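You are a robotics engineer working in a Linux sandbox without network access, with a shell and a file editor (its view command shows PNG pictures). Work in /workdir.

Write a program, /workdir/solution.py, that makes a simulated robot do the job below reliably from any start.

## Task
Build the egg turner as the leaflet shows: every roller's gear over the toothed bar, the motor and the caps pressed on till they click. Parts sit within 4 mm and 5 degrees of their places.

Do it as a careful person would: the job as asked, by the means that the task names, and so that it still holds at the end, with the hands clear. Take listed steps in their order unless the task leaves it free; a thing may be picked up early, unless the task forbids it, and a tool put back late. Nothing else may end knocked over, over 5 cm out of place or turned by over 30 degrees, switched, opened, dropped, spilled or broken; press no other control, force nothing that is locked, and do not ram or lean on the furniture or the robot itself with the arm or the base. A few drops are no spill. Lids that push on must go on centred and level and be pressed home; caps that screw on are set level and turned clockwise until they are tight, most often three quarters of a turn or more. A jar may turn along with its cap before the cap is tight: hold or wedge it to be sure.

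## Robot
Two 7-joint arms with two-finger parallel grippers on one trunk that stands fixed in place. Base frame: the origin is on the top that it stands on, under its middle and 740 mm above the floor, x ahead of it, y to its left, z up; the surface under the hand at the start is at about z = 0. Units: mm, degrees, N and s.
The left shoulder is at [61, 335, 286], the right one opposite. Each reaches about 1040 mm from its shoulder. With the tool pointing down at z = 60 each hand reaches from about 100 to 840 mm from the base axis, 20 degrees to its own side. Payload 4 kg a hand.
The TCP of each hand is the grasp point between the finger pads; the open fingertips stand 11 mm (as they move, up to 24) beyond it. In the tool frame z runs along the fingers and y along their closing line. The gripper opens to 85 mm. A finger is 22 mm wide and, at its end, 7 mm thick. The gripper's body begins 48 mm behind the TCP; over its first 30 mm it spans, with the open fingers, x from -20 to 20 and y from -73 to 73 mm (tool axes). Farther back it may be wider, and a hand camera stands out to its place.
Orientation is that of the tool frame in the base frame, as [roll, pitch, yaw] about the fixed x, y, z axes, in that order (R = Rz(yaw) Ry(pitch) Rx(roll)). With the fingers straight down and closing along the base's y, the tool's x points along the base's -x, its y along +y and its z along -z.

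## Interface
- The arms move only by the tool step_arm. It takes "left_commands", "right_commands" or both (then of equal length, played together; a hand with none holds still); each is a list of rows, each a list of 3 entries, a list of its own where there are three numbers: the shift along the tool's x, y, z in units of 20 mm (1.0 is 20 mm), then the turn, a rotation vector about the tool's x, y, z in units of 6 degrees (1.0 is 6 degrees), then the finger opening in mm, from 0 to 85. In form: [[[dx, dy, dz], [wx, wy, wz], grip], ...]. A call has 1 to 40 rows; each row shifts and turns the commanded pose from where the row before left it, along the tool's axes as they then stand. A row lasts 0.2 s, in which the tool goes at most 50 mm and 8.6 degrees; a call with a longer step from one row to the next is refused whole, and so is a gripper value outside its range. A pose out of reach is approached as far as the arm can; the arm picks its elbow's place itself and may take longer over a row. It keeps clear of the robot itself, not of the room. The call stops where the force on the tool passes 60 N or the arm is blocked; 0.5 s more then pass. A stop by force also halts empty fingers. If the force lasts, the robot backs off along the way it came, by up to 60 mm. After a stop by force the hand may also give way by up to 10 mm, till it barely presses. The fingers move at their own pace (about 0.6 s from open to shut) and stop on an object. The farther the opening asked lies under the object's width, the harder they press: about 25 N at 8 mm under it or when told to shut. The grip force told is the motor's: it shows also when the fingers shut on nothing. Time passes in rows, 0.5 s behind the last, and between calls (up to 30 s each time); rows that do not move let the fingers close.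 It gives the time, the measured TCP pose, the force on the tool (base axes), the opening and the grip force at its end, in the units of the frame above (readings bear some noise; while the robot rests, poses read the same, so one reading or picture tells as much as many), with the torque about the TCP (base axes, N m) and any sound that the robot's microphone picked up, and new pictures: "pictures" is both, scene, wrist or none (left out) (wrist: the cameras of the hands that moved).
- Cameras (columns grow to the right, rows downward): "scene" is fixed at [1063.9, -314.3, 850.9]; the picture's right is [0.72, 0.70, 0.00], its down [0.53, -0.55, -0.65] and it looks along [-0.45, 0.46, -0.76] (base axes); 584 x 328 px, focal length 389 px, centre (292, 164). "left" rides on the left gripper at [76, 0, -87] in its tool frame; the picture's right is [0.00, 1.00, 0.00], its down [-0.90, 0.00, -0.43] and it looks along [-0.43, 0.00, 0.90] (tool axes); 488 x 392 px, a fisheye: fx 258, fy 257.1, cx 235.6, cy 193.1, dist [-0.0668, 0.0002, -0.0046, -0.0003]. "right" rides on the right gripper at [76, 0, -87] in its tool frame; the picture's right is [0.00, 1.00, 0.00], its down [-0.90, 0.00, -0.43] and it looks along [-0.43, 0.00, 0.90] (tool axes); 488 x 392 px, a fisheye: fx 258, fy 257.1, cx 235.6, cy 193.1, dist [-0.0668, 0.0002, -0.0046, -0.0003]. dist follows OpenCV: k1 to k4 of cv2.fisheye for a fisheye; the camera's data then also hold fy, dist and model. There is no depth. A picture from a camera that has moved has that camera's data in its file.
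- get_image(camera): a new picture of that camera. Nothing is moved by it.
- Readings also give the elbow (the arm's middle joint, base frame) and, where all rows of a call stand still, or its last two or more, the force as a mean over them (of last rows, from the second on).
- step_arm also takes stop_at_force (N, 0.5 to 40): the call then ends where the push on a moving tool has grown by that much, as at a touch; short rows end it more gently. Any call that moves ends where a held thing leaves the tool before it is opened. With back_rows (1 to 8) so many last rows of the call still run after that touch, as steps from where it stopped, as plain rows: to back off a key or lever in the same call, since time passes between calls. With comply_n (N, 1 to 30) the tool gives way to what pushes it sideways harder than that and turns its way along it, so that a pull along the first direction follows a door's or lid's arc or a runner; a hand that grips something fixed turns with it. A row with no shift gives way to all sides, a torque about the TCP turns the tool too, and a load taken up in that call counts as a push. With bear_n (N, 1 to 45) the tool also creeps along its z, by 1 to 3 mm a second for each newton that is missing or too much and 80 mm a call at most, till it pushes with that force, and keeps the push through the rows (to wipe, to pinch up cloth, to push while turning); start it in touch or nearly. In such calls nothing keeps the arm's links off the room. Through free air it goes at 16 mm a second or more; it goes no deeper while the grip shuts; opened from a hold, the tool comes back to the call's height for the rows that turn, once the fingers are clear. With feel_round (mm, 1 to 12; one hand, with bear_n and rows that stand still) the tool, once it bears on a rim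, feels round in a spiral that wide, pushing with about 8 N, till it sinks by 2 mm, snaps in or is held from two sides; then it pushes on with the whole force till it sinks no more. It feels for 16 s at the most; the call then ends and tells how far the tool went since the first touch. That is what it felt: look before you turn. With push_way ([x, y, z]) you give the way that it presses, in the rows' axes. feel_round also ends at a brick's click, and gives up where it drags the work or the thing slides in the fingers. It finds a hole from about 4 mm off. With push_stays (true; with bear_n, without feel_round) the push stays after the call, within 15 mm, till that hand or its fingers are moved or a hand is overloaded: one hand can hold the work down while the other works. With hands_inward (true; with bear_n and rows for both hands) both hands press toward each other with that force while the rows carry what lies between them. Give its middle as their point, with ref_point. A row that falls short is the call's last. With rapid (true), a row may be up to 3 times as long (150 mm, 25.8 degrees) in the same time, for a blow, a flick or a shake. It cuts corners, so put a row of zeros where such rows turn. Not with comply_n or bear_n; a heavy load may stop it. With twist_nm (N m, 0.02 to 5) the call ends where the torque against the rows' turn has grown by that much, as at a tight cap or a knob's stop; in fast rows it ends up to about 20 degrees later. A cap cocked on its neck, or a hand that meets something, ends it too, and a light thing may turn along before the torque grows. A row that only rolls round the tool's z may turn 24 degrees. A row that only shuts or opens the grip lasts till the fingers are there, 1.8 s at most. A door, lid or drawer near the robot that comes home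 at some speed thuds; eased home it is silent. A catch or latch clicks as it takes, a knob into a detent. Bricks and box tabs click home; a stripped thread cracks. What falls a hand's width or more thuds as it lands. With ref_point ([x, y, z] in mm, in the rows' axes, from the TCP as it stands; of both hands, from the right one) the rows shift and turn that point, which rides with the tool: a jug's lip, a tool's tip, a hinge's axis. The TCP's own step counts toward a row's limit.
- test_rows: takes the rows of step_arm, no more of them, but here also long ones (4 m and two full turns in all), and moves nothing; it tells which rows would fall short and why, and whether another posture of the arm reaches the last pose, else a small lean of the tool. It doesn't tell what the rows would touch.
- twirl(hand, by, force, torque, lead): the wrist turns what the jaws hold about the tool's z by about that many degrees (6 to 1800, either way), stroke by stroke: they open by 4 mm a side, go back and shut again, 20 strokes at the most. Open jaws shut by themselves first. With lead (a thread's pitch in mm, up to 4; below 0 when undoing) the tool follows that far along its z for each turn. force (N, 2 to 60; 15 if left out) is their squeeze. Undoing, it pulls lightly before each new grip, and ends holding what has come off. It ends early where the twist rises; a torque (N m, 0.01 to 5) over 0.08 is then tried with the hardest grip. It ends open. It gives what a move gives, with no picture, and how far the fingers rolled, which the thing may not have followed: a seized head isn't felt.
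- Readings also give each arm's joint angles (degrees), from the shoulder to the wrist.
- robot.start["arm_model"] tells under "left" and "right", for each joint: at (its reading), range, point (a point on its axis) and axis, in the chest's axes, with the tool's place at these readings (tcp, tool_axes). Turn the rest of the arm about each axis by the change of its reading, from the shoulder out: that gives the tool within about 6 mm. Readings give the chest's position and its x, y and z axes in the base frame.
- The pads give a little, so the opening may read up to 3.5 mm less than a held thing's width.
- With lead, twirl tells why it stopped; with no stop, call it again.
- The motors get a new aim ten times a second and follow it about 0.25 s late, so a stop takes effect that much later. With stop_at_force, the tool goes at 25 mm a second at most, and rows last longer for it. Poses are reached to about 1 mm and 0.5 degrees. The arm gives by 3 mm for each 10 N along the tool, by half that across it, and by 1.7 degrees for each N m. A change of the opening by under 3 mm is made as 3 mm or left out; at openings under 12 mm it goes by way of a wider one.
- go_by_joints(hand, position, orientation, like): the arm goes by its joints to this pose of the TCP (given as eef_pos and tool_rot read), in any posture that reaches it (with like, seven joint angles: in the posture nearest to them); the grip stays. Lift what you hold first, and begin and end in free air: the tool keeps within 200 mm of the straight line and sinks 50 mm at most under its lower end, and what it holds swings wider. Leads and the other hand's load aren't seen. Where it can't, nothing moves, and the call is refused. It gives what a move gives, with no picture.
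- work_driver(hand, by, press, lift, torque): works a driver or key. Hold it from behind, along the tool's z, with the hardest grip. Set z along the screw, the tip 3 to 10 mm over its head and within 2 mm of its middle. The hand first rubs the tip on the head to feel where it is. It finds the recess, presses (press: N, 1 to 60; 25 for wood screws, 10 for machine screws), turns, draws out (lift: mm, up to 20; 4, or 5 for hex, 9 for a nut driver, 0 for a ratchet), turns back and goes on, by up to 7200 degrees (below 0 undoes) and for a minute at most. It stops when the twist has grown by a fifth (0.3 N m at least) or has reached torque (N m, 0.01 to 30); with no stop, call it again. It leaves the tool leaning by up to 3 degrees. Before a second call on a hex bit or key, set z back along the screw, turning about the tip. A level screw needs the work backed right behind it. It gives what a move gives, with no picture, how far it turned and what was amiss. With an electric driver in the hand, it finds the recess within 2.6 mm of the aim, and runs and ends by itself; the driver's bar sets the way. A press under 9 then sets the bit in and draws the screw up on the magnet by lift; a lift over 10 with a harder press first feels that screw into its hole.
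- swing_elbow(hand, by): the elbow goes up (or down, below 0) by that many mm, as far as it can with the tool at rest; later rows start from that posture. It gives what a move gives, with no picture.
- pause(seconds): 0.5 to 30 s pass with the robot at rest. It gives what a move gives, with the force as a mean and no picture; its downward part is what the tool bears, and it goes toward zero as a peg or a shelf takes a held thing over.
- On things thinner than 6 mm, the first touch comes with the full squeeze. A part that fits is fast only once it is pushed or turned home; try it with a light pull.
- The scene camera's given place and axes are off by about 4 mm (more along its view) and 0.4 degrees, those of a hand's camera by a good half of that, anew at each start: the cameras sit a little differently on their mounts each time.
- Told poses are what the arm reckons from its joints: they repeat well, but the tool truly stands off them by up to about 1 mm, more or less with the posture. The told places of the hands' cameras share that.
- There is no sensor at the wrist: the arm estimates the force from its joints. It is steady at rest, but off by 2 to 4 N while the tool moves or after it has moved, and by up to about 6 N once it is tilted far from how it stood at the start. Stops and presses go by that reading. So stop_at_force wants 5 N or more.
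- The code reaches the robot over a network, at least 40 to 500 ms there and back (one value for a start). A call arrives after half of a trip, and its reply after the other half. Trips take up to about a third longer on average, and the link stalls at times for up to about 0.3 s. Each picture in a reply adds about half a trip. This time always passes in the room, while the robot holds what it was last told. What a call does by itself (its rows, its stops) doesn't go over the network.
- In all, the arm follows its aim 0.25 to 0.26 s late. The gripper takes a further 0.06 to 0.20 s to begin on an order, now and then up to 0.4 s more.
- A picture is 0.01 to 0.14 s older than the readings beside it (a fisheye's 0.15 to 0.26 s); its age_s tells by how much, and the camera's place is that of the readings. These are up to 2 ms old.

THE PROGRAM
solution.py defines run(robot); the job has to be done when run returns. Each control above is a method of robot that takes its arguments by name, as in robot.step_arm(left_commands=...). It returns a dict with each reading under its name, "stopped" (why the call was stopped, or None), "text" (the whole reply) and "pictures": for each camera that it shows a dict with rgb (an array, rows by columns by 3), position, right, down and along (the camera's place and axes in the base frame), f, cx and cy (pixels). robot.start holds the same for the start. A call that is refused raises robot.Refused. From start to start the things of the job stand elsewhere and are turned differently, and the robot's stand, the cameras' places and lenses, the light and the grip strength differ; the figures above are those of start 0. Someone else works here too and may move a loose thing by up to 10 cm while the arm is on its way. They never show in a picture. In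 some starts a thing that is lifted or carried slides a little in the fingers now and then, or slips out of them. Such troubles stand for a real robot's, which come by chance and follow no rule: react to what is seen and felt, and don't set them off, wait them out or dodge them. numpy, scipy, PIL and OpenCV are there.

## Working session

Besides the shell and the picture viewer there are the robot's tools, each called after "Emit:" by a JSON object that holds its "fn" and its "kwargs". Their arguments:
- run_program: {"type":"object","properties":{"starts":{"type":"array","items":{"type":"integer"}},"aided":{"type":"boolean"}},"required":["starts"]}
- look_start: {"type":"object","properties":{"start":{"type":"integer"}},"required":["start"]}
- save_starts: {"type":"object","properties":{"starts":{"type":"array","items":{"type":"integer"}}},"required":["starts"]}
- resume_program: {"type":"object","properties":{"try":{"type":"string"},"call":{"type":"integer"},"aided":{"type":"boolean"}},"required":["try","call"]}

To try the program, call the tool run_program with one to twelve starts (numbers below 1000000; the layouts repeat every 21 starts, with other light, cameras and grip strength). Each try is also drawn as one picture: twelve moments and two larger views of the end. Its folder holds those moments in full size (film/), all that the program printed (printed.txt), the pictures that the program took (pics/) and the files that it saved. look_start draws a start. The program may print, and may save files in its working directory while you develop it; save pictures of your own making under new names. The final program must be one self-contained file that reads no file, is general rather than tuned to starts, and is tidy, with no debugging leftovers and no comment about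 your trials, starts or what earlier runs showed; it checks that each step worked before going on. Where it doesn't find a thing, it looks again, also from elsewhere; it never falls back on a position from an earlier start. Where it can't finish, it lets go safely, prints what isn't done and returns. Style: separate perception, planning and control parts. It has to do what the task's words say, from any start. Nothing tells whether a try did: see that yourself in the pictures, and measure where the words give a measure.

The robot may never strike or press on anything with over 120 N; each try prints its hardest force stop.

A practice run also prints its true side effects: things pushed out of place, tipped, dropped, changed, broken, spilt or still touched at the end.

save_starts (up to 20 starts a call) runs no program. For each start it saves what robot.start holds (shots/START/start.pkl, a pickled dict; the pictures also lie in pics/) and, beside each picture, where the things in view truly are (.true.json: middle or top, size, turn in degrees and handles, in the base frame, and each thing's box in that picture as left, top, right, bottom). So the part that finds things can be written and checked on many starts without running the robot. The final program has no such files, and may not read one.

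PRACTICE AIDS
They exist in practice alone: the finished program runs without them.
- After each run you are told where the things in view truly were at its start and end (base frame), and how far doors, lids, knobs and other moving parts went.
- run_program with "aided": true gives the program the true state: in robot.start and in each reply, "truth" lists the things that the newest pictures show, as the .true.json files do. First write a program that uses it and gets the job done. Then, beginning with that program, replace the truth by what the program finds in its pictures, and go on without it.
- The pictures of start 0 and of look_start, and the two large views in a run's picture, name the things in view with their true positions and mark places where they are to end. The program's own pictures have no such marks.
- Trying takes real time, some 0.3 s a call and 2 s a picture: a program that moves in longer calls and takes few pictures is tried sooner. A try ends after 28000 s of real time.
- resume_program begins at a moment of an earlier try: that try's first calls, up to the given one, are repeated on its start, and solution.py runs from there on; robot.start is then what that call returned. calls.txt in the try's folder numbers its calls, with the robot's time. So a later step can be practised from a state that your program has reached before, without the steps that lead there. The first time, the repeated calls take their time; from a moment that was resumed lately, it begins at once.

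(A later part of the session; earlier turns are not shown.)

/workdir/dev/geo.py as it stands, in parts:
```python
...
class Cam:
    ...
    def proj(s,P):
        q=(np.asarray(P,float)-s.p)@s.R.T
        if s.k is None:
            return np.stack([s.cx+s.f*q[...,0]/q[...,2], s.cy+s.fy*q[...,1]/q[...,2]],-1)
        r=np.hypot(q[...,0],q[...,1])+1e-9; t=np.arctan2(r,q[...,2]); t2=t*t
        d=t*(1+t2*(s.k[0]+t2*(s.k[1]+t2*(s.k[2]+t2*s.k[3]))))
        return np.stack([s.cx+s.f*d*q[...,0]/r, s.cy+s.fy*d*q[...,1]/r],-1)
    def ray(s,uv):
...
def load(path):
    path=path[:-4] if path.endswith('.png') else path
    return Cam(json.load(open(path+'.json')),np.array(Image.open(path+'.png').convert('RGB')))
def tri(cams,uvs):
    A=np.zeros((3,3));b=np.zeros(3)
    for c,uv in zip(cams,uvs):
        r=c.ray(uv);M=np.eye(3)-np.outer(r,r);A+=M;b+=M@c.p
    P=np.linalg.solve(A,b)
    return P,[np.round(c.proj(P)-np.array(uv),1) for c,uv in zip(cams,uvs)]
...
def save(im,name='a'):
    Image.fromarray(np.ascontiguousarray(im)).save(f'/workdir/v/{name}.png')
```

Emit:
{"fn": "run_program", "kwargs": {"starts": [0], "aided": true}}

```text
start 0: the program ran to its end; ended at 128 s after 52 calls; force stops 0; side effects: none; picture: runs/005_start0/film.png
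truly, at the start (base frame, mm): toothed bar middle [581.0, 380.0, 41.0], turned 180.0 degrees; egg roller middle [710.0, -135.0, 26.0], turned 180.0 degrees; egg roller middle [658.0, -135.0, 26.0], turned 180.0 degrees; egg roller middle [606.0, -135.0, 26.0], turned 180.0 degrees; egg roller middle [554.0, -135.0, 26.0], turned 180.0 degrees; egg roller middle [502.0, -135.0, 26.0], turned 180.0 degrees; egg roller middle [450.0, -135.0, 26.0], turned 180.0 degrees; keeper strip middle [580.0, 430.0, 23.0], turned 180.0 degrees; lane divider middle [580.0, 532.0, 24.0], turned 180.0 degrees; keeper strip middle [580.0, 482.0, 23.0], turned 180.0 degrees; lane divider middle [580.0, 578.0, 24.0], turned 180.0 degrees; drive arm middle [690.0, 300.0, 22.0], turned 90.0 degrees; push cap middle [662.0, -22.0, 17.0], turned -104.0 degrees; push cap middle [609.0, -22.0, 17.0], turned 85.0 degrees; push cap middle [757.0, 59.0, 8.0], turned 86.0 degrees; push cap middle [758.0, 156.0, 8.0], turned -93.0 degrees
truly, at the end (base frame, mm): toothed bar middle [581.0, 380.0, 41.0], turned 180.0 degrees; egg roller middle [710.0, -135.0, 26.0], turned 180.0 degrees; egg roller middle [658.0, -135.0, 26.0], turned 180.0 degrees; egg roller middle [606.0, -135.0, 26.0], turned 180.0 degrees; egg roller middle [554.0, -135.0, 26.0], turned 180.0 degrees; egg roller middle [502.0, -135.0, 26.0], turned 180.0 degrees; egg roller middle [450.0, -135.0, 26.0], turned 180.0 degrees; keeper strip middle [580.0, 430.0, 23.0], turned 180.0 degrees; lane divider middle [580.0, 532.0, 24.0], turned 180.0 degrees; keeper strip middle [580.0, 482.0, 23.0], turned 180.0 degrees; lane divider middle [580.0, 578.0, 24.0], turned 180.0 degrees; drive arm middle [690.0, 300.0, 22.0],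 turned 90.0 degrees; push cap middle [662.0, -22.0, 17.0], turned -104.0 degrees; push cap middle [609.0, -22.0, 17.0], turned 85.0 degrees; push cap middle [757.0, 59.0, 8.0], turned 86.0 degrees; push cap middle [758.0, 156.0, 8.0], turned -93.0 degrees
.1] F [ 1.3  0.2 -0.9] w 40.5 q [39.7, 79.0, 88.7, 40.5, -81.9, 97.5, -174.8]
grip 20 -> 20.5 0.0 F [ 1.2  0.2 -1. ] [698.5  79.5  85.2]
left t 125.6 want [600 170 130] got [698.5  79.5  85.2] [-179.9, 0.0, 176.1] F [ 1.3  0.2 -0.9] w 20.5 q [39.7, 79.0, 88.7, 40.5, -81.9, 97.5, -174.8]
grip 0 -> 0.0 18.5 F [ 1.3  0.3 -0.9] [698.5  79.5  85.3]
left t 127.6 want [600 170 130] got [698.5  79.5  85.3] [-179.9, 0.0, 176.1] F [ 1.3  0.3 -0.9] w 0.0 q [39.7, 79.0, 88.7, 40.5, -81.9, 97.5, -174.8]
```

```bash
cd /workdir/runs; ls 005*; cut -c1-110 005*/printed.txt | sed -n 1,22p; grep -c STOP 005*/printed.txt; grep -A1 ^grip 005*/printed.txt | cut -c1-110
```

```text
calls.txt
film
film.png
pics
printed.txt
shots.pkl
solution.py
right t 2.4 want [ 450 -135   85] got [ 449.7 -134.5   84.9] [-179.9, 0.0, -179.9] F [-0.2  1.2 -0.6] w 85.2 q
right t 4.6 want [ 580 -135   85] got [ 580.3 -135.5   85. ] [-179.9, 0.0, -179.9] F [-0.9  0.5  1.2] w 85.2 q
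right t 6.6 want [ 580 -220   85] got [ 580.2 -220.5   85.3] [179.9, 0.0, 179.6] F [-1.1  1.2 -0.8] w 85.2 q [
right t 10.5 want [ 500 -200   85] got [ 500.2 -199.5   84.8] [180.0, 0.0, 90.1] F [-0.9  1.  -0.2] w 85.2 q [
right t 12.5 want [ 500 -100   85] got [499.5 -99.9  85.2] [180.0, 0.0, 90.1] F [-0.9  0.1 -0.1] w 85.2 q [23.
right t 16.4 want [ 500 -200   85] got [ 499.8 -200.1   85.1] [-179.8, 0.0, 0.0] F [-0.5  0.5  0.3] w 85.2 q [
right t 20.2 want [ 500 -135   85] got [ 500.4 -135.6   85.3] [179.9, -0.2, -90.1] F [ 0.5  0.  -0.3] w 85.2 q
right t 22.2 want [500 -30  95] got [499.5 -29.3  94.8] [179.9, -0.1, -90.0] F [-1.4  0.7 -0.8] w 85.2 q [58.1
right t 27.3 want [ 400 -330  200] got [ 406.9 -305.6  189.7] [179.5, 0.0, 105.9] F [0.3 0.5 0.7] w 85.2 q [48
left t 29.9 want [520 290 100] got [520.1 290.4 100. ] [180.0, 0.0, 179.9] F [0.3 0.8 0.2] w 85.2 q [25.1, 37.
left t 32.1 want [520 170 100] got [519.9 169.8 100.1] [180.0, 0.0, 179.9] F [0.9 1.  0.3] w 85.2 q [47.6, 44.
left t 34.2 want [520  50 100] got [520.3  50.2  99.7] [-179.9, 0.1, -179.9] F [0.5 0.9 0.7] w 85.2 q [61.9, 5
left t 35.0 want [640  50 100] got [535.8  51.   99.9] [-180.0, 0.0, -179.8] F [0.4 1.6 0.4] w 85.2 q [60.3, 5
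left t 37.3 want [640 170 100] got [639.6 170.   99.8] [-179.9, 0.1, -179.9] F [ 0.1  0.1 -0.2] w 85.2 q [40.2
left t 39.5 want [640 290 100] got [640.3 289.8 100.2] [179.8, -0.2, -180.0] F [-0.5  0.   0.3] w 85.2 q [30.6
left t 43.4 want [590 290 100] got [590.3 289.9 100.3] [180.0, 0.2, 90.1] F [ 1.  -0.1 -0.7] w 85.2 q [26.1, 4
left t 45.4 want [480 290 100] got [479.4 290.4 100. ] [-180.0, 0.0, 90.1] F [0.1 0.5 0.2] w 85.2 q [32.5, 35.
left t 47.6 want [480 150 100] got [479.1 149.8  99.9] [-180.0, 0.0, 89.6] F [0.6 0.9 0. ] w 85.2 q [49.6, 38.
left t 49.9 want [480  10 100] got [480.6  10.1  99.2] [-180.0, -0.1, 90.2] F [ 0.8  1.8 -0.6] w 85.2 q [59.9,
left t 51.9 want [590  10 100] got [590.3  10.  100.9] [180.0, 0.0, 89.8] F [0.3 1.4 0. ] w 85.2 q [47.6, 56.0
left t 55.8 want [570  40 100] got [569.9  40.1  99.5] [179.9, -0.1, 0.2] F [ 1.7  0.1 -1. ] w 85.2 q [38.5, 4
left t 58.0 want [570 170 100] got [570.2 170.   99.9] [180.0, 0.0, 0.2] F [ 1.8 -0.4 -0.5] w 85.2 q [27.9, 42
0
grip 60 -> 60.5 0.0 F [ 0.2  0.8 -0.4] [699.   78.9  85.3]
left t 121.7 want [600 170 130] got [698.5  79.4  85.3] [-179.9, 0.0, 176.1] F [ 1.3  0.2 -0.9] w 60.5 q [39.7
grip 40 -> 40.5 0.1 F [ 1.3  0.2 -0.9] [698.5  79.5  85.3]
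left t 123.5 want [600 170 130] got [698.5  79.5  85.3] [-179.9, 0.0, 176.1] F [ 1.3  0.2 -0.9] w 40.5 q [39.7
grip 20 -> 20.5 0.0 F [ 1.2  0.2 -1. ] [698.5  79.5  85.2]
left t 125.6 want [600 170 130] got [698.5  79.5  85.2] [-179.9, 0.0, 176.1] F [ 1.3  0.2 -0.9] w 20.5 q [39.7
grip 0 -> 0.0 18.5 F [ 1.3  0.3 -0.9] [698.5  79.5  85.3]
left t 127.6 want [600 170 130] got [698.5  79.5  85.3] [-179.9, 0.0, 176.1] F [ 1.3  0.3 -0.9] w 0.0 q [39.7,
```

```bash
cd /workdir/runs; python3 - <<'E'
import re,numpy as np
for l in open('005_start0/printed.txt'):
    m=re.match(r'(\w+) t (\S+) want \[(.*?)\] got \[(.*?)\] \[(.*?)\] F .* q \[(.*)\]',l)
    if m:
        w=np.array(m[3].split(),float);g=np.array(m[4].split(),float)
        print(m[1][0],w.astype(int),'yaw',m[5].split(',')[2],'miss %.0f'%np.linalg.norm(w-g),np.round(np.array(m[6].split(','),float)).astype(int))
E
```

```text
r [ 450 -135   85] yaw  -179.9 miss 1 [  6  38 -30 105  27  44 129]
r [ 580 -135   85] yaw  -179.9 miss 1 [  5  50 -29  79  26  58 141]
r [ 580 -220   85] yaw  179.6 miss 1 [ -5  47 -30  85  27  55 147]
r [ 500 -200   85] yaw  90.1 miss 1 [ 12  36  -6 101   6  43  69]
r [ 500 -100   85] yaw  90.1 miss 1 [24 40 -6 94  6 47 58]
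r [ 500 -200   85] yaw  0.0 miss 0 [ 28  36  18 102 -16  44  -2]
r [ 500 -135   85] yaw  -90.1 miss 1 [ 50  44  43  98 -36  53 -83]
r [500 -30  95] yaw  -90.0 miss 1 [ 58  48  43  86 -35  60 -97]
r [ 400 -330  200] yaw  105.9 miss 27 [  48   79  128  116  -61  117 -176]
l [520 290 100] yaw  179.9 miss 0 [  25   37   31  101  -24   48 -163]
l [520 170 100] yaw  179.9 miss 0 [  48   44   47   96  -38   57 -167]
l [520  50 100] yaw  -179.9 miss 0 [  62   54   59   85  -48   69 -175]
l [640  50 100] yaw  -179.8 miss 104 [  60   56   60   82  -49   71 -175]
l [640 170 100] yaw  -179.9 miss 0 [  40   60   57   69  -49   75 -166]
l [640 290 100] yaw  -180.0 miss 0 [  31   58   58   74  -48   73 -152]
l [590 290 100] yaw  90.1 miss 0 [ 26  46  39  86 -32  59 -69]
l [480 290 100] yaw  90.1 miss 1 [ 32  35  40 109 -30  46 -66]
l [480 150 100] yaw  89.6 miss 1 [ 50  39  41 102 -32  51 -84]
l [480  10 100] yaw  90.2 miss 1 [  60   46   40   87  -33   59 -102]
l [590  10 100] yaw  89.8 miss 1 [  48   56   38   63  -33   71 -102]
l [570  40 100] yaw  0.2 miss 1 [ 38  49  18  72 -15  61 -19]
l [570 170 100] yaw  0.2 miss 0 [ 28  43  18  85 -15  54  -6]
l [570 290 100] yaw  -0.4 miss 1 [ 15  40  17  90 -14  52   8]
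l [440 290 100] yaw  0.2 miss 0 [ 19  28  18 116 -14  38   8]
l [440 170 100] yaw  0.2 miss 1 [ 35  30  18 110 -14  41 -10]
l [440  40 100] yaw  -0.3 miss 0 [ 49  37  19  98 -15  48 -24]
l [480  70 100] yaw  -89.8 miss 0 [27 38 -7 94  6 48 53]
l [590  70 100] yaw  -89.9 miss 1 [23 49 -6 70  5 61 61]
l [590 340 100] yaw  -90.1 miss 2 [-5 42 -7 85  6 53 87]
l [480 340 100] yaw  -90.1 miss 1 [ -8  31  -8 108   6  41  86]
l [460 420 100] yaw  -90.0 miss 0 [-19  30  -9 110   7  40  96]
l [690 420  80] yaw  -90.1 miss 0 [-11  57  -7  58   6  66  95]
l [690 560  80] yaw  -90.0 miss 1 [-23  62  -8  46   7  73 107]
l [690 480  80] yaw  -0.1 miss 1 [ -9  58  12  55 -11  68  19]
l [440 480 100] yaw  -0.1 miss 1 [-14  30  11 111  -8  40  30]
l [440 390 100] yaw  0.5 miss 1 [ -1  28  11 115  -8  38  17]
l [460 370 100] yaw  89.6 miss 0 [ 20  32  36 113 -28  43 -56]
l [460 540  80] yaw  90.0 miss 1 [ -6  39  33 104 -29  46 -36]
l [690 540  80] yaw  90.0 miss 1 [ -7  63  33  49 -30  75 -58]
l [690 290  80] yaw  90.2 miss 2 [ 18  58  34  60 -31  70 -76]
l [690 300  80] yaw  0.0 miss 0 [  9  56  15  61 -14  65   5]
l [660  80  85] yaw  0.0 miss 1 [ 28  58  15  54 -14  69 -15]
l [680  60  85] yaw  90.0 miss 0 [  34   64   33   44  -30   77 -101]
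l [700  80  85] yaw  176.1 miss 1 [  40   79   89   40  -82   98 -175]
l [600 170 130] yaw  176.1 miss 141 [  40   79   89   41  -82   98 -175]
l [600 170 130] yaw  176.1 miss 141 [  40   79   89   40  -82   98 -175]
l [600 170 130] yaw  176.1 miss 141 [  40   79   89   40  -82   98 -175]
l [600 170 130] yaw  176.1 miss 141 [  40   79   89   40  -82   98 -175]
```

```bash
cd /workdir/dev; cat >> geo.py <<'E'
import pickle
def shots(run):
    S=pickle.load(open(glob.glob(f'/workdir/runs/{run}*/shots.pkl')[0],'rb'))
    for s in S: s['cam']=Cam(s['pic'])
    return S
def mosaic(ims,n,k=1.0,labels=None):
    ims=[cv2.resize(np.ascontiguousarray(i),None,fx=k,fy=k,interpolation=cv2.INTER_CUBIC) if k!=1 else i.copy() for i in ims]
    h=max(i.shape[0] for i in ims);w=max(i.shape[1] for i in ims)
    W=np.zeros((h*((len(ims)+n-1)//n),w*n,3),np.uint8)
    for j,i in enumerate(ims):
        if labels is not None: cv2.putText(i,str(labels[j]),(4,16),0,0.55,(255,0,255),2)
        W[j//n*h:j//n*h+i.shape[0],j%n*w:j%n*w+i.shape[1]]=i
    return W
E
python3 - <<'E'
from geo import *
S=shots('005')
ids=[8,10,13,14,15,17,19,21,22,24,25,27]
save(mosaic([S[i]['cam'].rgb[:330] for i in ids],4,1,ids))
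for i in (8,14,19): 
    s=S[i];print(s['R'].T@(s['cam'].p-s['p']), np.round(s['cam'].R@s['R'],4).tolist())
E
```

```text
[ 76.10040769   0.16718005 -87.2       ] [[0.0008, 1.0, -0.0025], [-0.9029, -0.0004, -0.4298], [-0.4298, 0.0026, 0.9029]]
[ 75.59590985  -0.36752882 -87.46441183] [[-0.0006, 1.0, 0.0006], [-0.9035, -0.0003, -0.4286], [-0.4286, -0.0008, 0.9035]]
[ 7.53533653e+01 -8.55362800e-02 -8.70688981e+01] [[0.0004, 1.0, 0.0029], [-0.9017, 0.0016, -0.4323], [-0.4323, -0.0025, 0.9017]]
```

View /workdir/v/a.png

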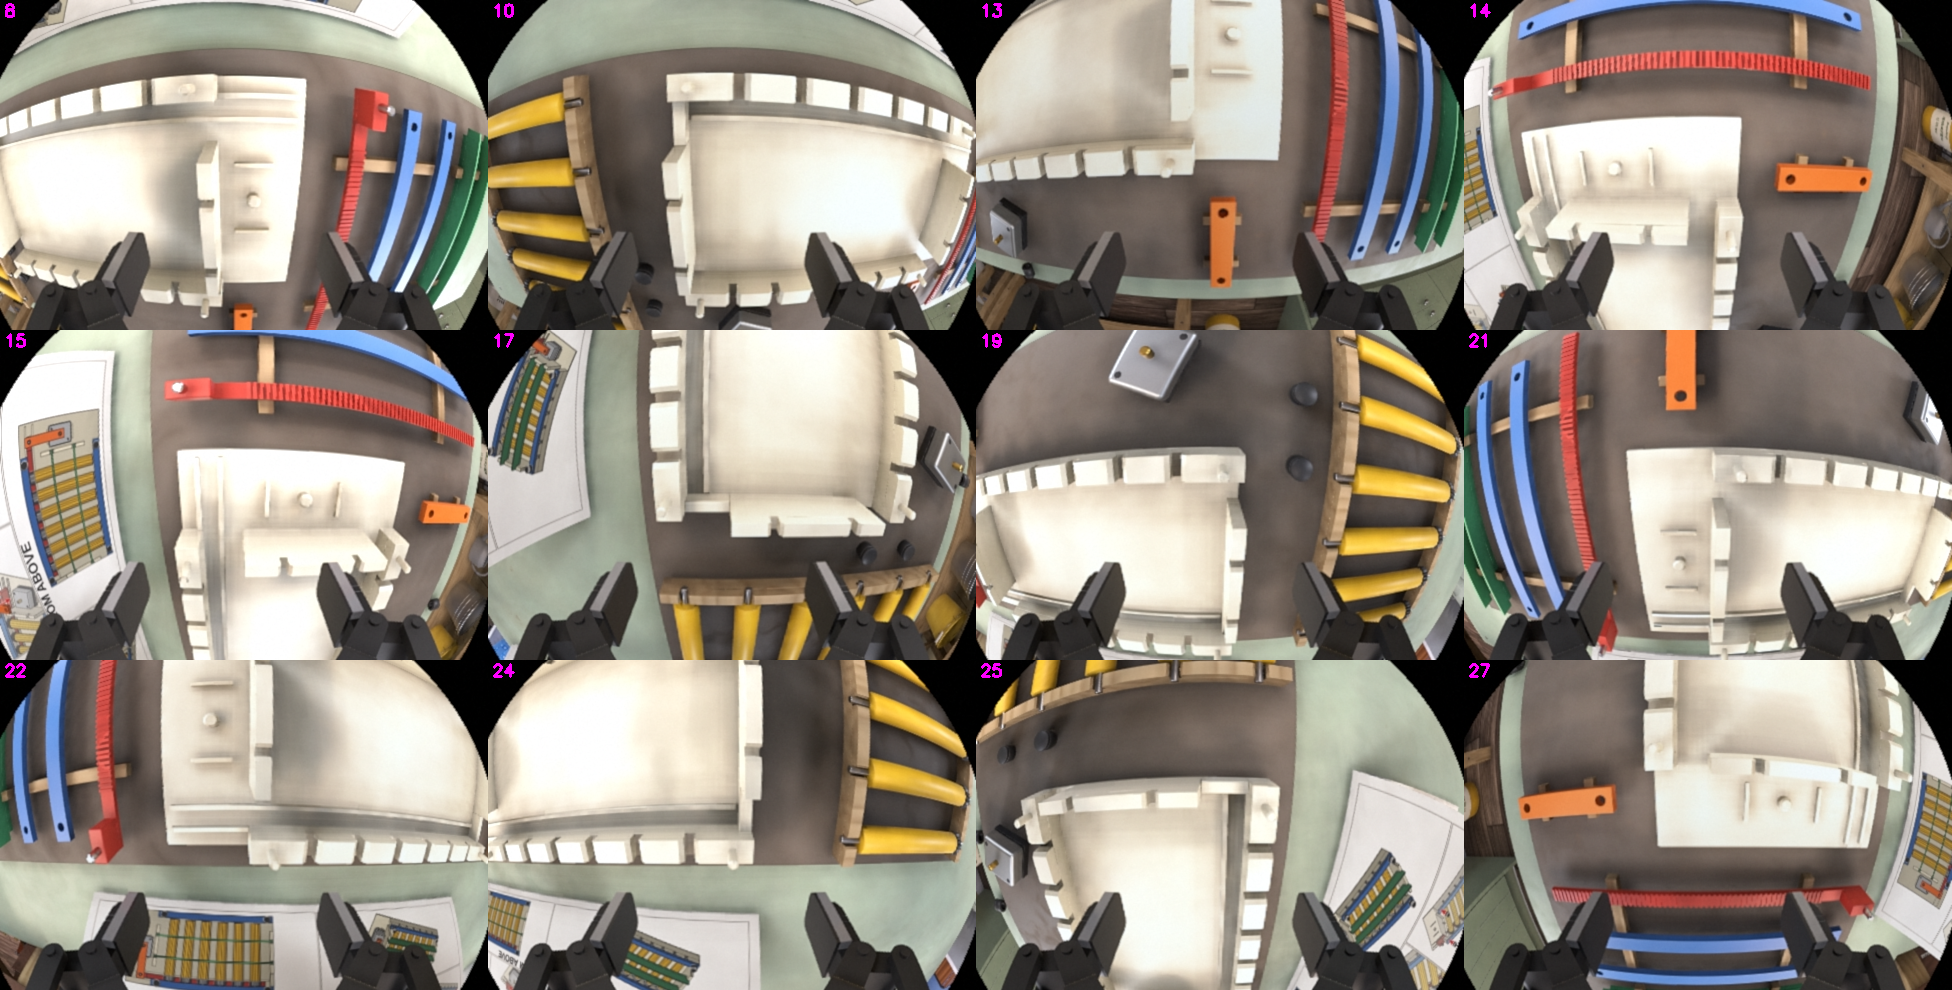

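```bash
cd /workdir/dev; python3 - <<'E'
from geo import *
from scipy.spatial.transform import Rotation as Rot
S=shots('005')
np.set_printoptions(precision=2,suppress=True,linewidth=150)
M0=None
for side in ('right','left'):
    X=[];Ms=[]
    for s in S:
        if s['side']!=side: continue
        X.append(s['R'].T@(s['cam'].p-s['p']));Ms.append(s['cam'].R@s['R'])
    X=np.array(X);M=Rot.from_matrix(Ms);m=M.mean();d=(m.inv()*M).as_rotvec(degrees=True)
    print(side,X.mean(0),X.std(0),m.as_matrix().round(4).tolist(),d.std(0))
print(np.c_[X,d][-8:])
a=S[15]['cam'].rgb[30:290,140:440];b=S[17]['cam'].rgb[0:260,140:440]
save(mosaic([a,b],2,3))
E
```

```text
right [ 75.66  -0.21 -87.48] [0.7  0.55 0.17] [[0.0001, 1.0, -0.0009], [-0.9027, -0.0003, -0.4303], [-0.4303, 0.0008, 0.9027]] [0.12 0.11 0.03]
left [ 75.71  -0.03 -87.24] [0.32 0.25 0.11] [[0.0002, 1.0, -0.0], [-0.9028, 0.0001, -0.4301], [-0.4301, 0.0001, 0.9028]] [0.13 0.11 0.04]
[[ 75.15   0.05 -87.17  -0.16   0.08   0.05]
 [ 75.25  -0.25 -87.17  -0.13   0.06   0.01]
 [ 75.9   -0.05 -87.37  -0.08  -0.18  -0.04]
 [ 75.88  -0.11 -87.3    0.16  -0.09  -0.04]
 [ 76.19   0.07 -87.3    0.18  -0.09  -0.04]
 [ 76.19   0.07 -87.3    0.18  -0.09  -0.04]
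 [ 76.19   0.07 -87.4    0.18  -0.1   -0.04]
 [ 76.19   0.07 -87.3    0.18  -0.1   -0.04]]
```

View /workdir/v/a.png

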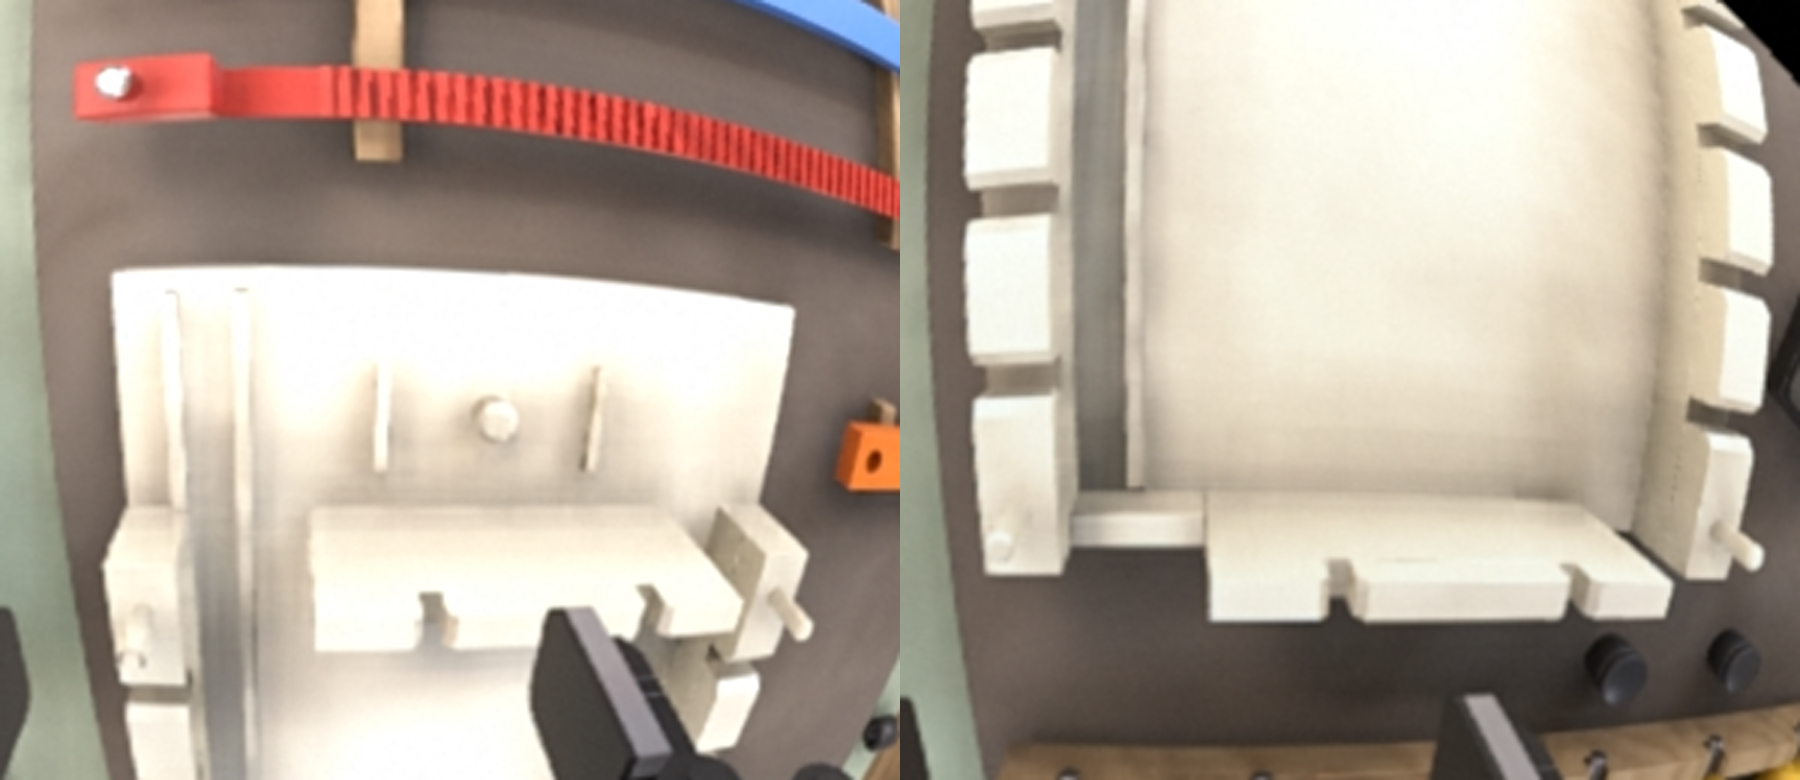

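```bash
cd /workdir/dev; python3 - <<'E'
from geo import *
S=shots('005')
a=S[8]['cam'].rgb[60:320,110:410];b=S[10]['cam'].rgb[60:320,140:440]
save(mosaic([a,b],2,3))
E
```

```text
(no output)
```

View /workdir/v/a.png

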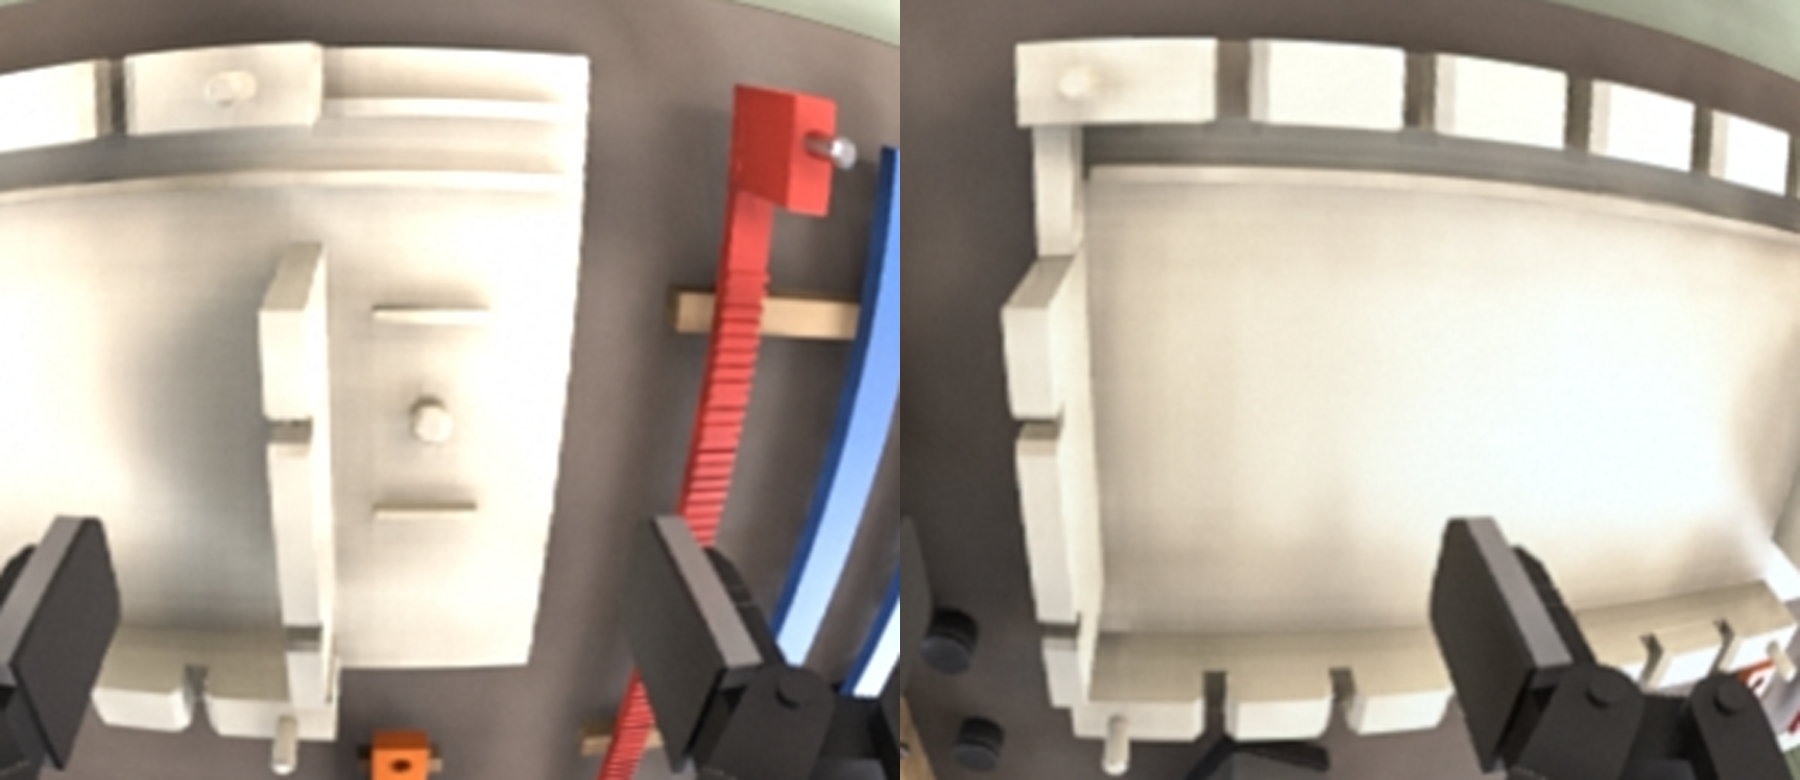

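```bash
cd /workdir/dev; python3 - <<'E'
from geo import *
S=shots('005');np.set_printoptions(precision=1,suppress=True)
f15=lambda x,y:(140+(x+.5)/3-.5,30+(y+.5)/3-.5);f8=lambda x,y:(110+(x+.5)/3-.5,60+(y+.5)/3-.5)
f17=lambda x,y:(140+(x-900+.5)/3-.5,(y+.5)/3-.5);f10=lambda x,y:(140+(x-900+.5)/3-.5,60+(y+.5)/3-.5)
for n,a,b in [('plat back',(112,272),(590,57)),('plat front',(794,307),(527,662)),('peg',(496,422),(432,425)),('pinB',(131,658),(222,90)),('pinF',(803,628),(284,762)),
  ('wall top outer',(106,565),(319,42)),('wall top inner',(180,565),(319,124)),('endwall top back out',(316,608),(307,308)),('endwall top back in',(316,648),(260,310)),('endwall foot',(312,508),(324,242)),
  ('rib1 end',(384,364),(488,316)),('rib1 start',(380,468),(374,316)),('rib2 end',(600,368),(476,513)),('rib2 start',(593,468),(374,513)),('chan rib in',(243,291),(561,180)),('chan rib out',(172,293),(559,108)),
  ('bar pin',(113,82),(843,153)),('post top a',(76,63),(836,101)),('post top b',(213,54),(827,215)),('wallF top out end',(806,549),(336,739)),('slot1',(435,628),(292,428))]:
    print(n,*tri([S[15]['cam'],S[8]['cam']],[f15(*a),f8(*b)]))
for n,a,b in [('pinB',(999,546),(1074,82)),('pinF',(1749,555),(1117,762)),('wall top outer',(986,573),(1016,44)),('wall top inner',(1061,573),(1018,124)),('endwall top back out',(1211,620),(1003,306)),('endwall top back in',(1211,583),(1050,306)),
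  ('low wall out',(1203,544),(1039,255)),('notch1 a',(976,397),(1216,39)),('notch1 b',(972,352),(1268,39)),('endwall top front out',(1664,616),(1051,706))]:
    print(n,*tri([S[17]['cam'],S[10]['cam']],[f17(*a),f10(*b)]))
E
```

```text
plat back [439.5 339.3  14.8] [array([1.3, 0.5]), array([ 0.7, -1.1])]
plat front [620.1 339.3  12.1] [array([0.9, 0.6]), array([ 0.3, -0.9])]
peg [529.  304.6  20.5] [array([1.2, 0.8]), array([ 0.6, -1.3])]
pinB [446.8 266.   60.2] [array([1.6, 0.8]), array([ 1., -2.])]
pinF [612.3 265.8  59.1] [array([0.5, 0.4]), array([ 0.2, -0.6])]
wall top outer [439.6 280.7  45.6] [array([0.6, 0.2]), array([ 0.3, -0.7])]
wall top inner [455.6 280.3  44.3] [array([0.2, 0.1]), array([ 0.1, -0.2])]
endwall top back out [485.5 279.2  60.1] [array([1.7, 1.1]), array([ 1. , -2.1])]
endwall top back in [485.3 271.2  62.4] [array([1.2, 0.7]), array([ 0.7, -1.5])]
endwall foot [485.4 279.   14.3] [array([0.7, 0.4]), array([ 0.3, -0.7])]
rib1 end [501.9 317.3  17.5] [array([1.4, 0.8]), array([ 0.7, -1.4])]
rib1 start [502.2 290.7  16.6] [array([1.4, 0.8]), array([ 0.7, -1.5])]
rib2 end [556.7 317.8  16.7] [array([1.8, 1.3]), array([ 0.9, -1.9])]
rib2 start [559.1 290.3  14.2] [array([0.8, 0.6]), array([ 0.4, -0.9])]
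chan rib in [469.5 333.7  13.7] [array([1.3, 0.6]), array([ 0.6, -1.2])]
chan rib out [452.6 333.1  11. ] [array([1.1, 0.5]), array([ 0.5, -1. ])]
bar pin [451.3 379.5  61.5] [array([1.6, 0.6]), array([ 0.8, -1.1])]
post top a [441.3 385.5  48.6] [array([1.2, 0.4]), array([ 0.6, -0.8])]
post top b [466.3 385.1  49.4] [array([1.1, 0.4]), array([ 0.5, -0.8])]
wallF top out end [619.9 279.3  42.8] [array([1.2, 1.1]), array([ 0.5, -1.5])]
slot1 [509.1 275.3  61.4] [array([0.5, 0.4]), array([ 0.3, -0.7])]
pinB [446.8  32.8  61.8] [array([1.2, 1.2]), array([ 1.4, -1.3])]
pinF [609.1  32.6  60.8] [array([0.8, 1.1]), array([ 0.7, -1. ])]
wall top outer [439.1  19.9  45.7] [array([1.1, 1.2]), array([ 1.4, -1.3])]
wall top inner [454.8  19.7  44.8] [array([1. , 1.1]), array([ 1.1, -1.1])]
endwall top back out [484.7  19.3  63.7] [array([0.7, 0.9]), array([ 0.8, -0.9])]
endwall top back in [484.4  27.8  65.6] [array([0.6, 0.7]), array([ 0.6, -0.7])]
low wall out [484.1  20.   30.5] [array([1.1, 1.3]), array([ 1.3, -1.3])]
notch1 a [439.2  56.2  41.9] [array([1.2, 1.2]), array([ 1.4, -1.2])]
notch1 b [439.1  65.6  42.7] [array([1.1, 1. ]), array([ 1.2, -1. ])]
endwall top front out [583.9  18.5  63. ] [array([0.9, 1.3]), array([ 0.8, -1.1])]
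```

```bash
cd /workdir/dev; cat > fitlib.py <<'E'
from geo import *
from scipy.spatial import ConvexHull
from scipy.spatial.transform import Rotation as Rot
from scipy.optimize import least_squares
from scipy.ndimage import map_coordinates
def box(x0,x1,y0,y1,z0,z1): return np.array([[x,y,z] for x in (x0,x1) for y in (y0,y1) for z in (z0,z1)],float)
def lathe(prof,at=(0,0,0),axis=2,n=20):
    a=(np.arange(n)+.5)*2*np.pi/n; k=2/(1+np.cos(np.pi/n))
    P=np.array([[k*r*np.cos(t),k*r*np.sin(t),h] for r,h in prof for t in a])
    return np.roll(P,(axis+1)%3,axis=1)+np.array(at,float)
def tooth(a0,a1,b0,b1,z0,z1,c0,c1,cz,swap=False):
    prof=[(a0,z0),(a1,z0)]+([(a1,z1-cz),(a1-c1,z1)] if c1 else [(a1,z1)])+([(a0+c0,z1),(a0,z1-cz)] if c0 else [(a0,z1)])
    return np.array([[b,a,z] if swap else [a,b,z] for a,z in prof for b in (b0,b1)],float)
class Solid:
    def __init__(s,V):
        h=ConvexHull(V);eq=h.equations;s.V=V
        s.planes=np.unique(np.round(eq,5),axis=0);E=[];N=[]
        for i,(sx,nb) in enumerate(zip(h.simplices,h.neighbors)):
            for k,j in enumerate(nb):
                if j>i and eq[i,:3]@eq[j,:3]<0.9999: E.append(np.delete(sx,k));N.append((eq[i,:3],eq[j,:3]))
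        s.E=np.array(E);s.N=np.array(N)
def cast(solids,c,rays):
    best=np.full(len(rays),np.inf);nrm=np.zeros((len(rays),3));who=np.full(len(rays),-1)
    for k,s in enumerate(solids):
        den=rays@s.planes[:,:3].T;den[np.abs(den)<1e-12]=1e-12
        t=-(s.planes[:,:3]@c+s.planes[:,3])/den
        tin=np.where(den<0,t,-np.inf);f=tin.argmax(1);a=tin[np.arange(len(rays)),f];b=np.where(den>0,t,np.inf).min(1)
        m=(a<b)&(a>0)&(a<best);best[m]=a[m];nrm[m]=s.planes[f[m],:3];who[m]=k
    return best,nrm,who
def finger_mask(w=85):
    m=np.ones((392,488),np.uint8)
    m[300:]=0
    cv2.fillPoly(m,[np.array([[122,227],[150,227],[156,275],[150,310],[20,310],[40,280],[95,268]]),np.array([[352,227],[321,227],[316,275],[322,310],[460,310],[440,280],[380,268]])],0)
    j,i=np.meshgrid(np.arange(488),np.arange(392));m[np.hypot(j-235.6,i-193)>232]=0
    m[:5]=0;m[:,:5]=0;m[:,-5:]=0
    return m>0
MASK=finger_mask()
def samples(solids,cam,R,t,step=2.5,clean=2.5,mask=MASK):
    """returns ids (global vertex a, b, t), silhouette flag, image normal (outward), uv"""
    c=R.T@(cam.p-t);A=[];B=[];T=[];off=0;VV=np.vstack([s.V for s in solids])
    for s in solids:
        a,b=s.V[s.E[:,0]],s.V[s.E[:,1]];v=c-(a+b)/2
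        f=np.einsum('ekj,ej->ek',s.N,v)>0;sharp=(s.N[:,0]*s.N[:,1]).sum(1)<0.8
        for e in np.nonzero((f[:,0]!=f[:,1])|(f[:,0]&f[:,1]&sharp))[0]:
            L=np.linalg.norm(b[e]-a[e]);n=max(1,int(L/step));tt=(np.arange(n)+.5)/n
            A+=[off+s.E[e,0]]*n;B+=[off+s.E[e,1]]*n;T+=list(tt)
        off+=len(s.V)
    A,B,T=np.array(A),np.array(B),np.array(T)
    P=VV[A]+(VV[B]-VV[A])*T[:,None];D=VV[B]-VV[A];D/=np.linalg.norm(D,axis=1)[:,None]
    uv=cam.proj(P@R.T+t);d=cam.proj((P+D*.1)@R.T+t)-uv;ln=np.linalg.norm(d,axis=1);d/=ln[:,None]+1e-12;n=np.c_[-d[:,1],d[:,0]]
    ij=np.round(uv).astype(int);ok=(ij[:,0]>=0)&(ij[:,0]<mask.shape[1])&(ij[:,1]>=0)&(ij[:,1]<mask.shape[0])&(ln>0.02)
    ok[ok]=mask[ij[ok,1],ij[ok,0]]
    A,B,T,P,uv,n=[x[ok] for x in (A,B,T,P,uv,n)]
    dist=np.linalg.norm(P-c,axis=1)
    H=[cast(solids,c,cam.ray(uv+n*k)@R) for k in (-clean,-.15,.15,clean)]
    d0,d1=H[1][0],H[2][0];near=np.minimum(d0,d1)
    with np.errstate(invalid='ignore'):
        vis=np.abs(near-dist)<1.5
        edge=(np.abs(d0-d1)>2)|((H[1][1]*H[2][1]).sum(1)<0.8)
        same=lambda a,b:(np.isinf(a[0])&np.isinf(b[0]))|(((a[1]*b[1]).sum(1)>0.3)&((a[2]==b[2])|((a[1]*b[1]).sum(1)>0.99))&(((a[1]*b[1]).sum(1)>0.8))&(np.abs(a[0]-b[0])<12))
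    sil=np.isinf(d0)!=np.isinf(d1);cl=same(H[0],H[1])&same(H[2],H[3])
    n=np.where((d0>d1)[:,None],-n,n);ok=vis&edge
    return dict(A=A[ok],B=B[ok],T=T[ok],sil=sil[ok],clean=cl[ok],n=n[ok],uv=uv[ok])
def search(img,uv,n,rng,signed=False):
    s=np.arange(-rng-1,rng+1.01,.25);tg=np.c_[-n[:,1],n[:,0]];img=img.reshape(img.shape[:2]+(-1,))
    prof=0
    for k in (-1,0,1):
        q=uv[:,None]+n[:,None]*s[None,:,None]+k*tg[:,None]
        prof=prof+np.stack([map_coordinates(img[...,c],[q[...,1],q[...,0]],order=1,mode='nearest') for c in range(img.shape[2])],-1)/3
    g=prof[:,:-6]-prof[:,6:];s=s[3:-3]
    g=g[...,0] if signed else np.linalg.norm(g,axis=2)
    k=g[:,1:-1].argmax(1)+1;r=np.arange(len(k));a,b,c=g[r,k-1],g[r,k],g[r,k+1]
    ok=(b>=a)&(b>=c);o=s[k]+.25*np.clip(.5*(a-c)/(a-2*b+c-1e-9),-1,1)
    return o,np.where(ok,b,0)
M0=np.array([[0,1,0],[-0.9028,0,-0.4301],[-0.4301,0,0.9028]]);C0=np.array([75.7,0,-87.25])
def corrected(s,m,mode='cam'):
    """m: mount shift (tool axes, 3) and turn (deg, 3)"""
    c=Cam(s['pic'])
    if mode=='tool': c.p=s['p']+s['R']@C0;c.R=M0@s['R'].T
    Rt=c.R.T@M0
    c.p=c.p+Rt@m[:3];c.R=M0@Rot.from_rotvec(np.radians(m[3:6])).as_matrix().T@Rt.T
    return c
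def rz(a): return Rot.from_euler('z',a,degrees=True).as_matrix()
def draw(cam,sm,k=3,crop=None,o=None):
    im=cv2.resize(cam.rgb,None,fx=k,fy=k,interpolation=cv2.INTER_CUBIC)
    for i,p in enumerate(sm['uv']):
        q=((p+.5)*k-.5);cv2.circle(im,(int(q[0]*16),int(q[1]*16)),14,(255,0,255) if sm['sil'][i] else (0,90,255),-1,cv2.LINE_AA,4)
    return im if crop is None else im[crop[2]*k:crop[3]*k,crop[0]*k:crop[1]*k]
def bundle(S,model,G,free,pose,mount,rngs=(5,3,2,1.5,1.5),mode='cam',freemount=True,thr=10,per=False,verbose=True,freepose=(0,1,2,3),feat=None,mask=MASK):
    G=dict(G);pose=np.array(pose,float);mount=np.array(mount,float);bias=0.;ex=np.zeros((len(S),3));fp=list(freepose)
    for rng in rngs:
        solids=[Solid(v) for v in model(G)];obs=[]
        for i,s in enumerate(S):
            cam=corrected(s,mount,mode);cam.p=cam.p+ex[i];sm=samples(solids,cam,rz(pose[3]),pose[:3],mask=mask)
            keep=sm['sil'] if rng>2.5 else sm['clean']
            sm={k:v[keep] for k,v in sm.items()}
            o,g=search(cam.rgb.astype(np.float32) if feat is None else feat(cam.rgb),sm['uv'],sm['n'],rng)
            ok=g>np.where(sm['sil'],2*thr,thr);sm['q']=sm['uv']+sm['n']*o[:,None];obs.append({k:v[ok] for k,v in sm.items()})
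        def unpack(x):
            g=dict(G);g.update(zip(free,x[:len(free)]));x=x[len(free):];p=pose.copy();p[fp]=x[:len(fp)];x=x[len(fp):]
            return g,p,x[0],(x[1:7] if freemount else mount),(x[7:].reshape(-1,3) if per else ex)
        def res(x,split=False):
            g,p,b,m,e=unpack(x);VV=np.vstack(model(g))@rz(p[3]).T+p[:3];out=[]
            for i,(s,o) in enumerate(zip(S,obs)):
                cam=corrected(s,m,mode);cam.p=cam.p+e[i]
                P=VV[o['A']]+(VV[o['B']]-VV[o['A']])*o['T'][:,None]
                out.append(((o['q']-cam.proj(P))*o['n']).sum(1)-b*o['sil'])
            if split: return out
            return np.concatenate(out+[(x-x0)*.1]+([e.ravel()*1.0] if per else []))
        x0=np.r_[[G[k] for k in free],pose[fp],bias,mount,ex.ravel() if per else []]
        r=least_squares(res,x0,loss='cauchy',f_scale=max(.4,rng/4),max_nfev=12)
        G,pose,bias,mount,ex=unpack(r.x);rr=np.concatenate(res(r.x,True))
        if verbose: print('rng',rng,'n',len(rr),'mad %.3f'%(1.48*np.median(np.abs(rr))),'bias %.2f'%bias,'pose',pose.round(2),'mount',mount.round(2))
    if verbose: print({k:round(float(G[k]),2) for k in free})
    return G,pose,mount,ex
E
cat > m_frame.py <<'E'
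from fitlib import *
G=dict(L=130,W=90,P=190,t=3,wi=74,H=34,pitch=36,u0=0,nw=3,nd=24,ch=2,cz=3,ei=122,eh=52,e0=-55,e1=45,s0=-35,s1=20,sw=2.5,sd=42,sc=2,scz=3,lowh=20,pu=117,pv=82,pr=3,ph=50,
  mu=155,mv=0,mr=4.5,mh=11,ribv=28,ribw=1,ribl=13.5,ribh=7,r1a=59,r1b=61.5,r1h=6,r2a=74,r2b=76.5,rend=184,rstart=-121)
def model(g):
    class A: pass
    a=A();a.__dict__.update(g);S=[box(-a.L,a.P,-a.W,a.W,0,a.t)]
    us=a.u0+(np.arange(6)-2.5)*a.pitch
    for v0,v1 in ((a.wi,a.W),(-a.W,-a.wi)):
        S.append(box(-a.L,a.L,v0,v1,0,a.nd))
        for k in range(7):
            S.append(tooth(-a.L if k==0 else us[k-1]+a.nw,a.L if k==6 else us[k]-a.nw,v0,v1,1,a.H,a.ch*(k>0),a.ch*(k<6),a.cz))
    for u0,u1 in ((a.ei,a.L),(-a.L,-a.ei)):
        S.append(box(u0,u1,a.e0,a.e1,0,a.sd))
        for k,(v0,v1) in enumerate(((a.e0,a.s0-a.sw),(a.s0+a.sw,a.s1-a.sw),(a.s1+a.sw,a.e1))):
            S.append(tooth(v0,v1,u0,u1,1,a.eh,a.sc*(k>0),a.sc*(k<2),a.scz,True))
    S.append(box(-a.L,-a.ei,a.e1,a.wi,0,a.lowh))
    for su in (1,-1):
        for sv in (1,-1): S.append(lathe([(a.pr,20),(a.pr,a.ph-2),(a.pr-1.2,a.ph)],(su*a.pu,sv*a.pv,0)))
    S.append(lathe([(a.mr,1),(a.mr,a.mh-1.5),(a.mr-1,a.mh)],(a.mu,a.mv,0)))
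    for sv in (1,-1): S.append(box(a.mu-a.ribl,a.mu+a.ribl,a.mv+sv*a.ribv-a.ribw,a.mv+sv*a.ribv+a.ribw,1,a.ribh))
    S.append(box(a.rstart,a.rend,a.r1a,a.r1b,1,a.r1h));S.append(box(a.L,a.rend,a.r2a,a.r2b,1,a.r1h))
    return S
if __name__=='__main__':
    np.set_printoptions(precision=2,suppress=True,linewidth=150)
    S=shots('005')[8:29]
    for mode in ('tool','cam'):
        g,pose,m,ex=bundle(S,model,G,['L','W','P','H','t','wi','eh','pitch','u0'],[529.5,150,9,90],np.zeros(6),mode=mode,rngs=(5,3,2,2))
    pickle.dump((g,pose,m),open('f.pkl','wb'))
    sol=[Solid(v) for v in model(g)];ims=[]
    for i,cr in ((15,(140,440,90,290)),(17,(140,440,20,220)),(22,(140,440,20,220)),(19,(20,320,100,300))):
        cam=corrected(S[i-8],m);ims.append(draw(cam,samples(sol,cam,rz(pose[3]),pose[:3]),3,cr))
    save(mosaic(ims,2))
E
time python3 m_frame.py
```

```text
rng 5 n 5257 mad 0.341 bias -0.36 pose [530.23 149.87   6.55  89.97] mount [-0.54  1.47  5.48 -0.03  0.19 -0.08]
rng 3 n 5120 mad 0.323 bias -0.29 pose [530.26 149.84   4.47  89.98] mount [-0.49  1.49  8.11 -0.03  0.17 -0.08]
rng 2 n 9423 mad 0.437 bias 0.08 pose [530.19 149.76   5.88  89.97] mount [-0.37  1.51  6.18 -0.02  0.18 -0.08]
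rng 2 n 9572 mad 0.440 bias 0.10 pose [530.19 149.75   5.86  89.98] mount [-0.4   1.54  6.06 -0.01  0.2  -0.08]
{'L': 129.97, 'W': 90.0, 'P': 189.99, 'H': 32.07, 't': 1.68, 'wi': 73.95, 'eh': 52.31, 'pitch': 35.85, 'u0': 0.75}
rng 5 n 5252 mad 0.379 bias -0.34 pose [529.68 150.35  15.16  89.97] mount [-0.64  1.61 -3.25 -0.    0.24 -0.05]
rng 3 n 5113 mad 0.349 bias -0.27 pose [529.7  150.3   17.29  89.97] mount [-0.57  1.6  -4.79 -0.01  0.21 -0.05]
rng 2 n 9335 mad 0.454 bias -0.05 pose [529.65 150.21  20.19  89.96] mount [-0.49  1.58 -8.05 -0.01  0.22 -0.05]
rng 2 n 9484 mad 0.444 bias -0.00 pose [529.65 150.21  20.72  89.96] mount [-0.5   1.58 -8.67 -0.01  0.23 -0.05]
{'L': 130.0, 'W': 89.98, 'P': 190.13, 'H': 32.01, 't': 1.86, 'wi': 73.84, 'eh': 52.17, 'pitch': 35.93, 'u0': 1.0}/workdir/dev/fitlib.py:60: RuntimeWarning: invalid value encountered in subtract
  same=lambda a,b:(np.isinf(a[0])&np.isinf(b[0]))|(((a[1]*b[1]).sum(1)>0.3)&((a[2]==b[2])|((a[1]*b[1]).sum(1)>0.99))&(((a[1]*b[1]).sum(1)>0.8))&(np.abs(a[0]-b[0])<12))

real	0m13.091s
user	0m17.227s
sys	0m0.180s
```

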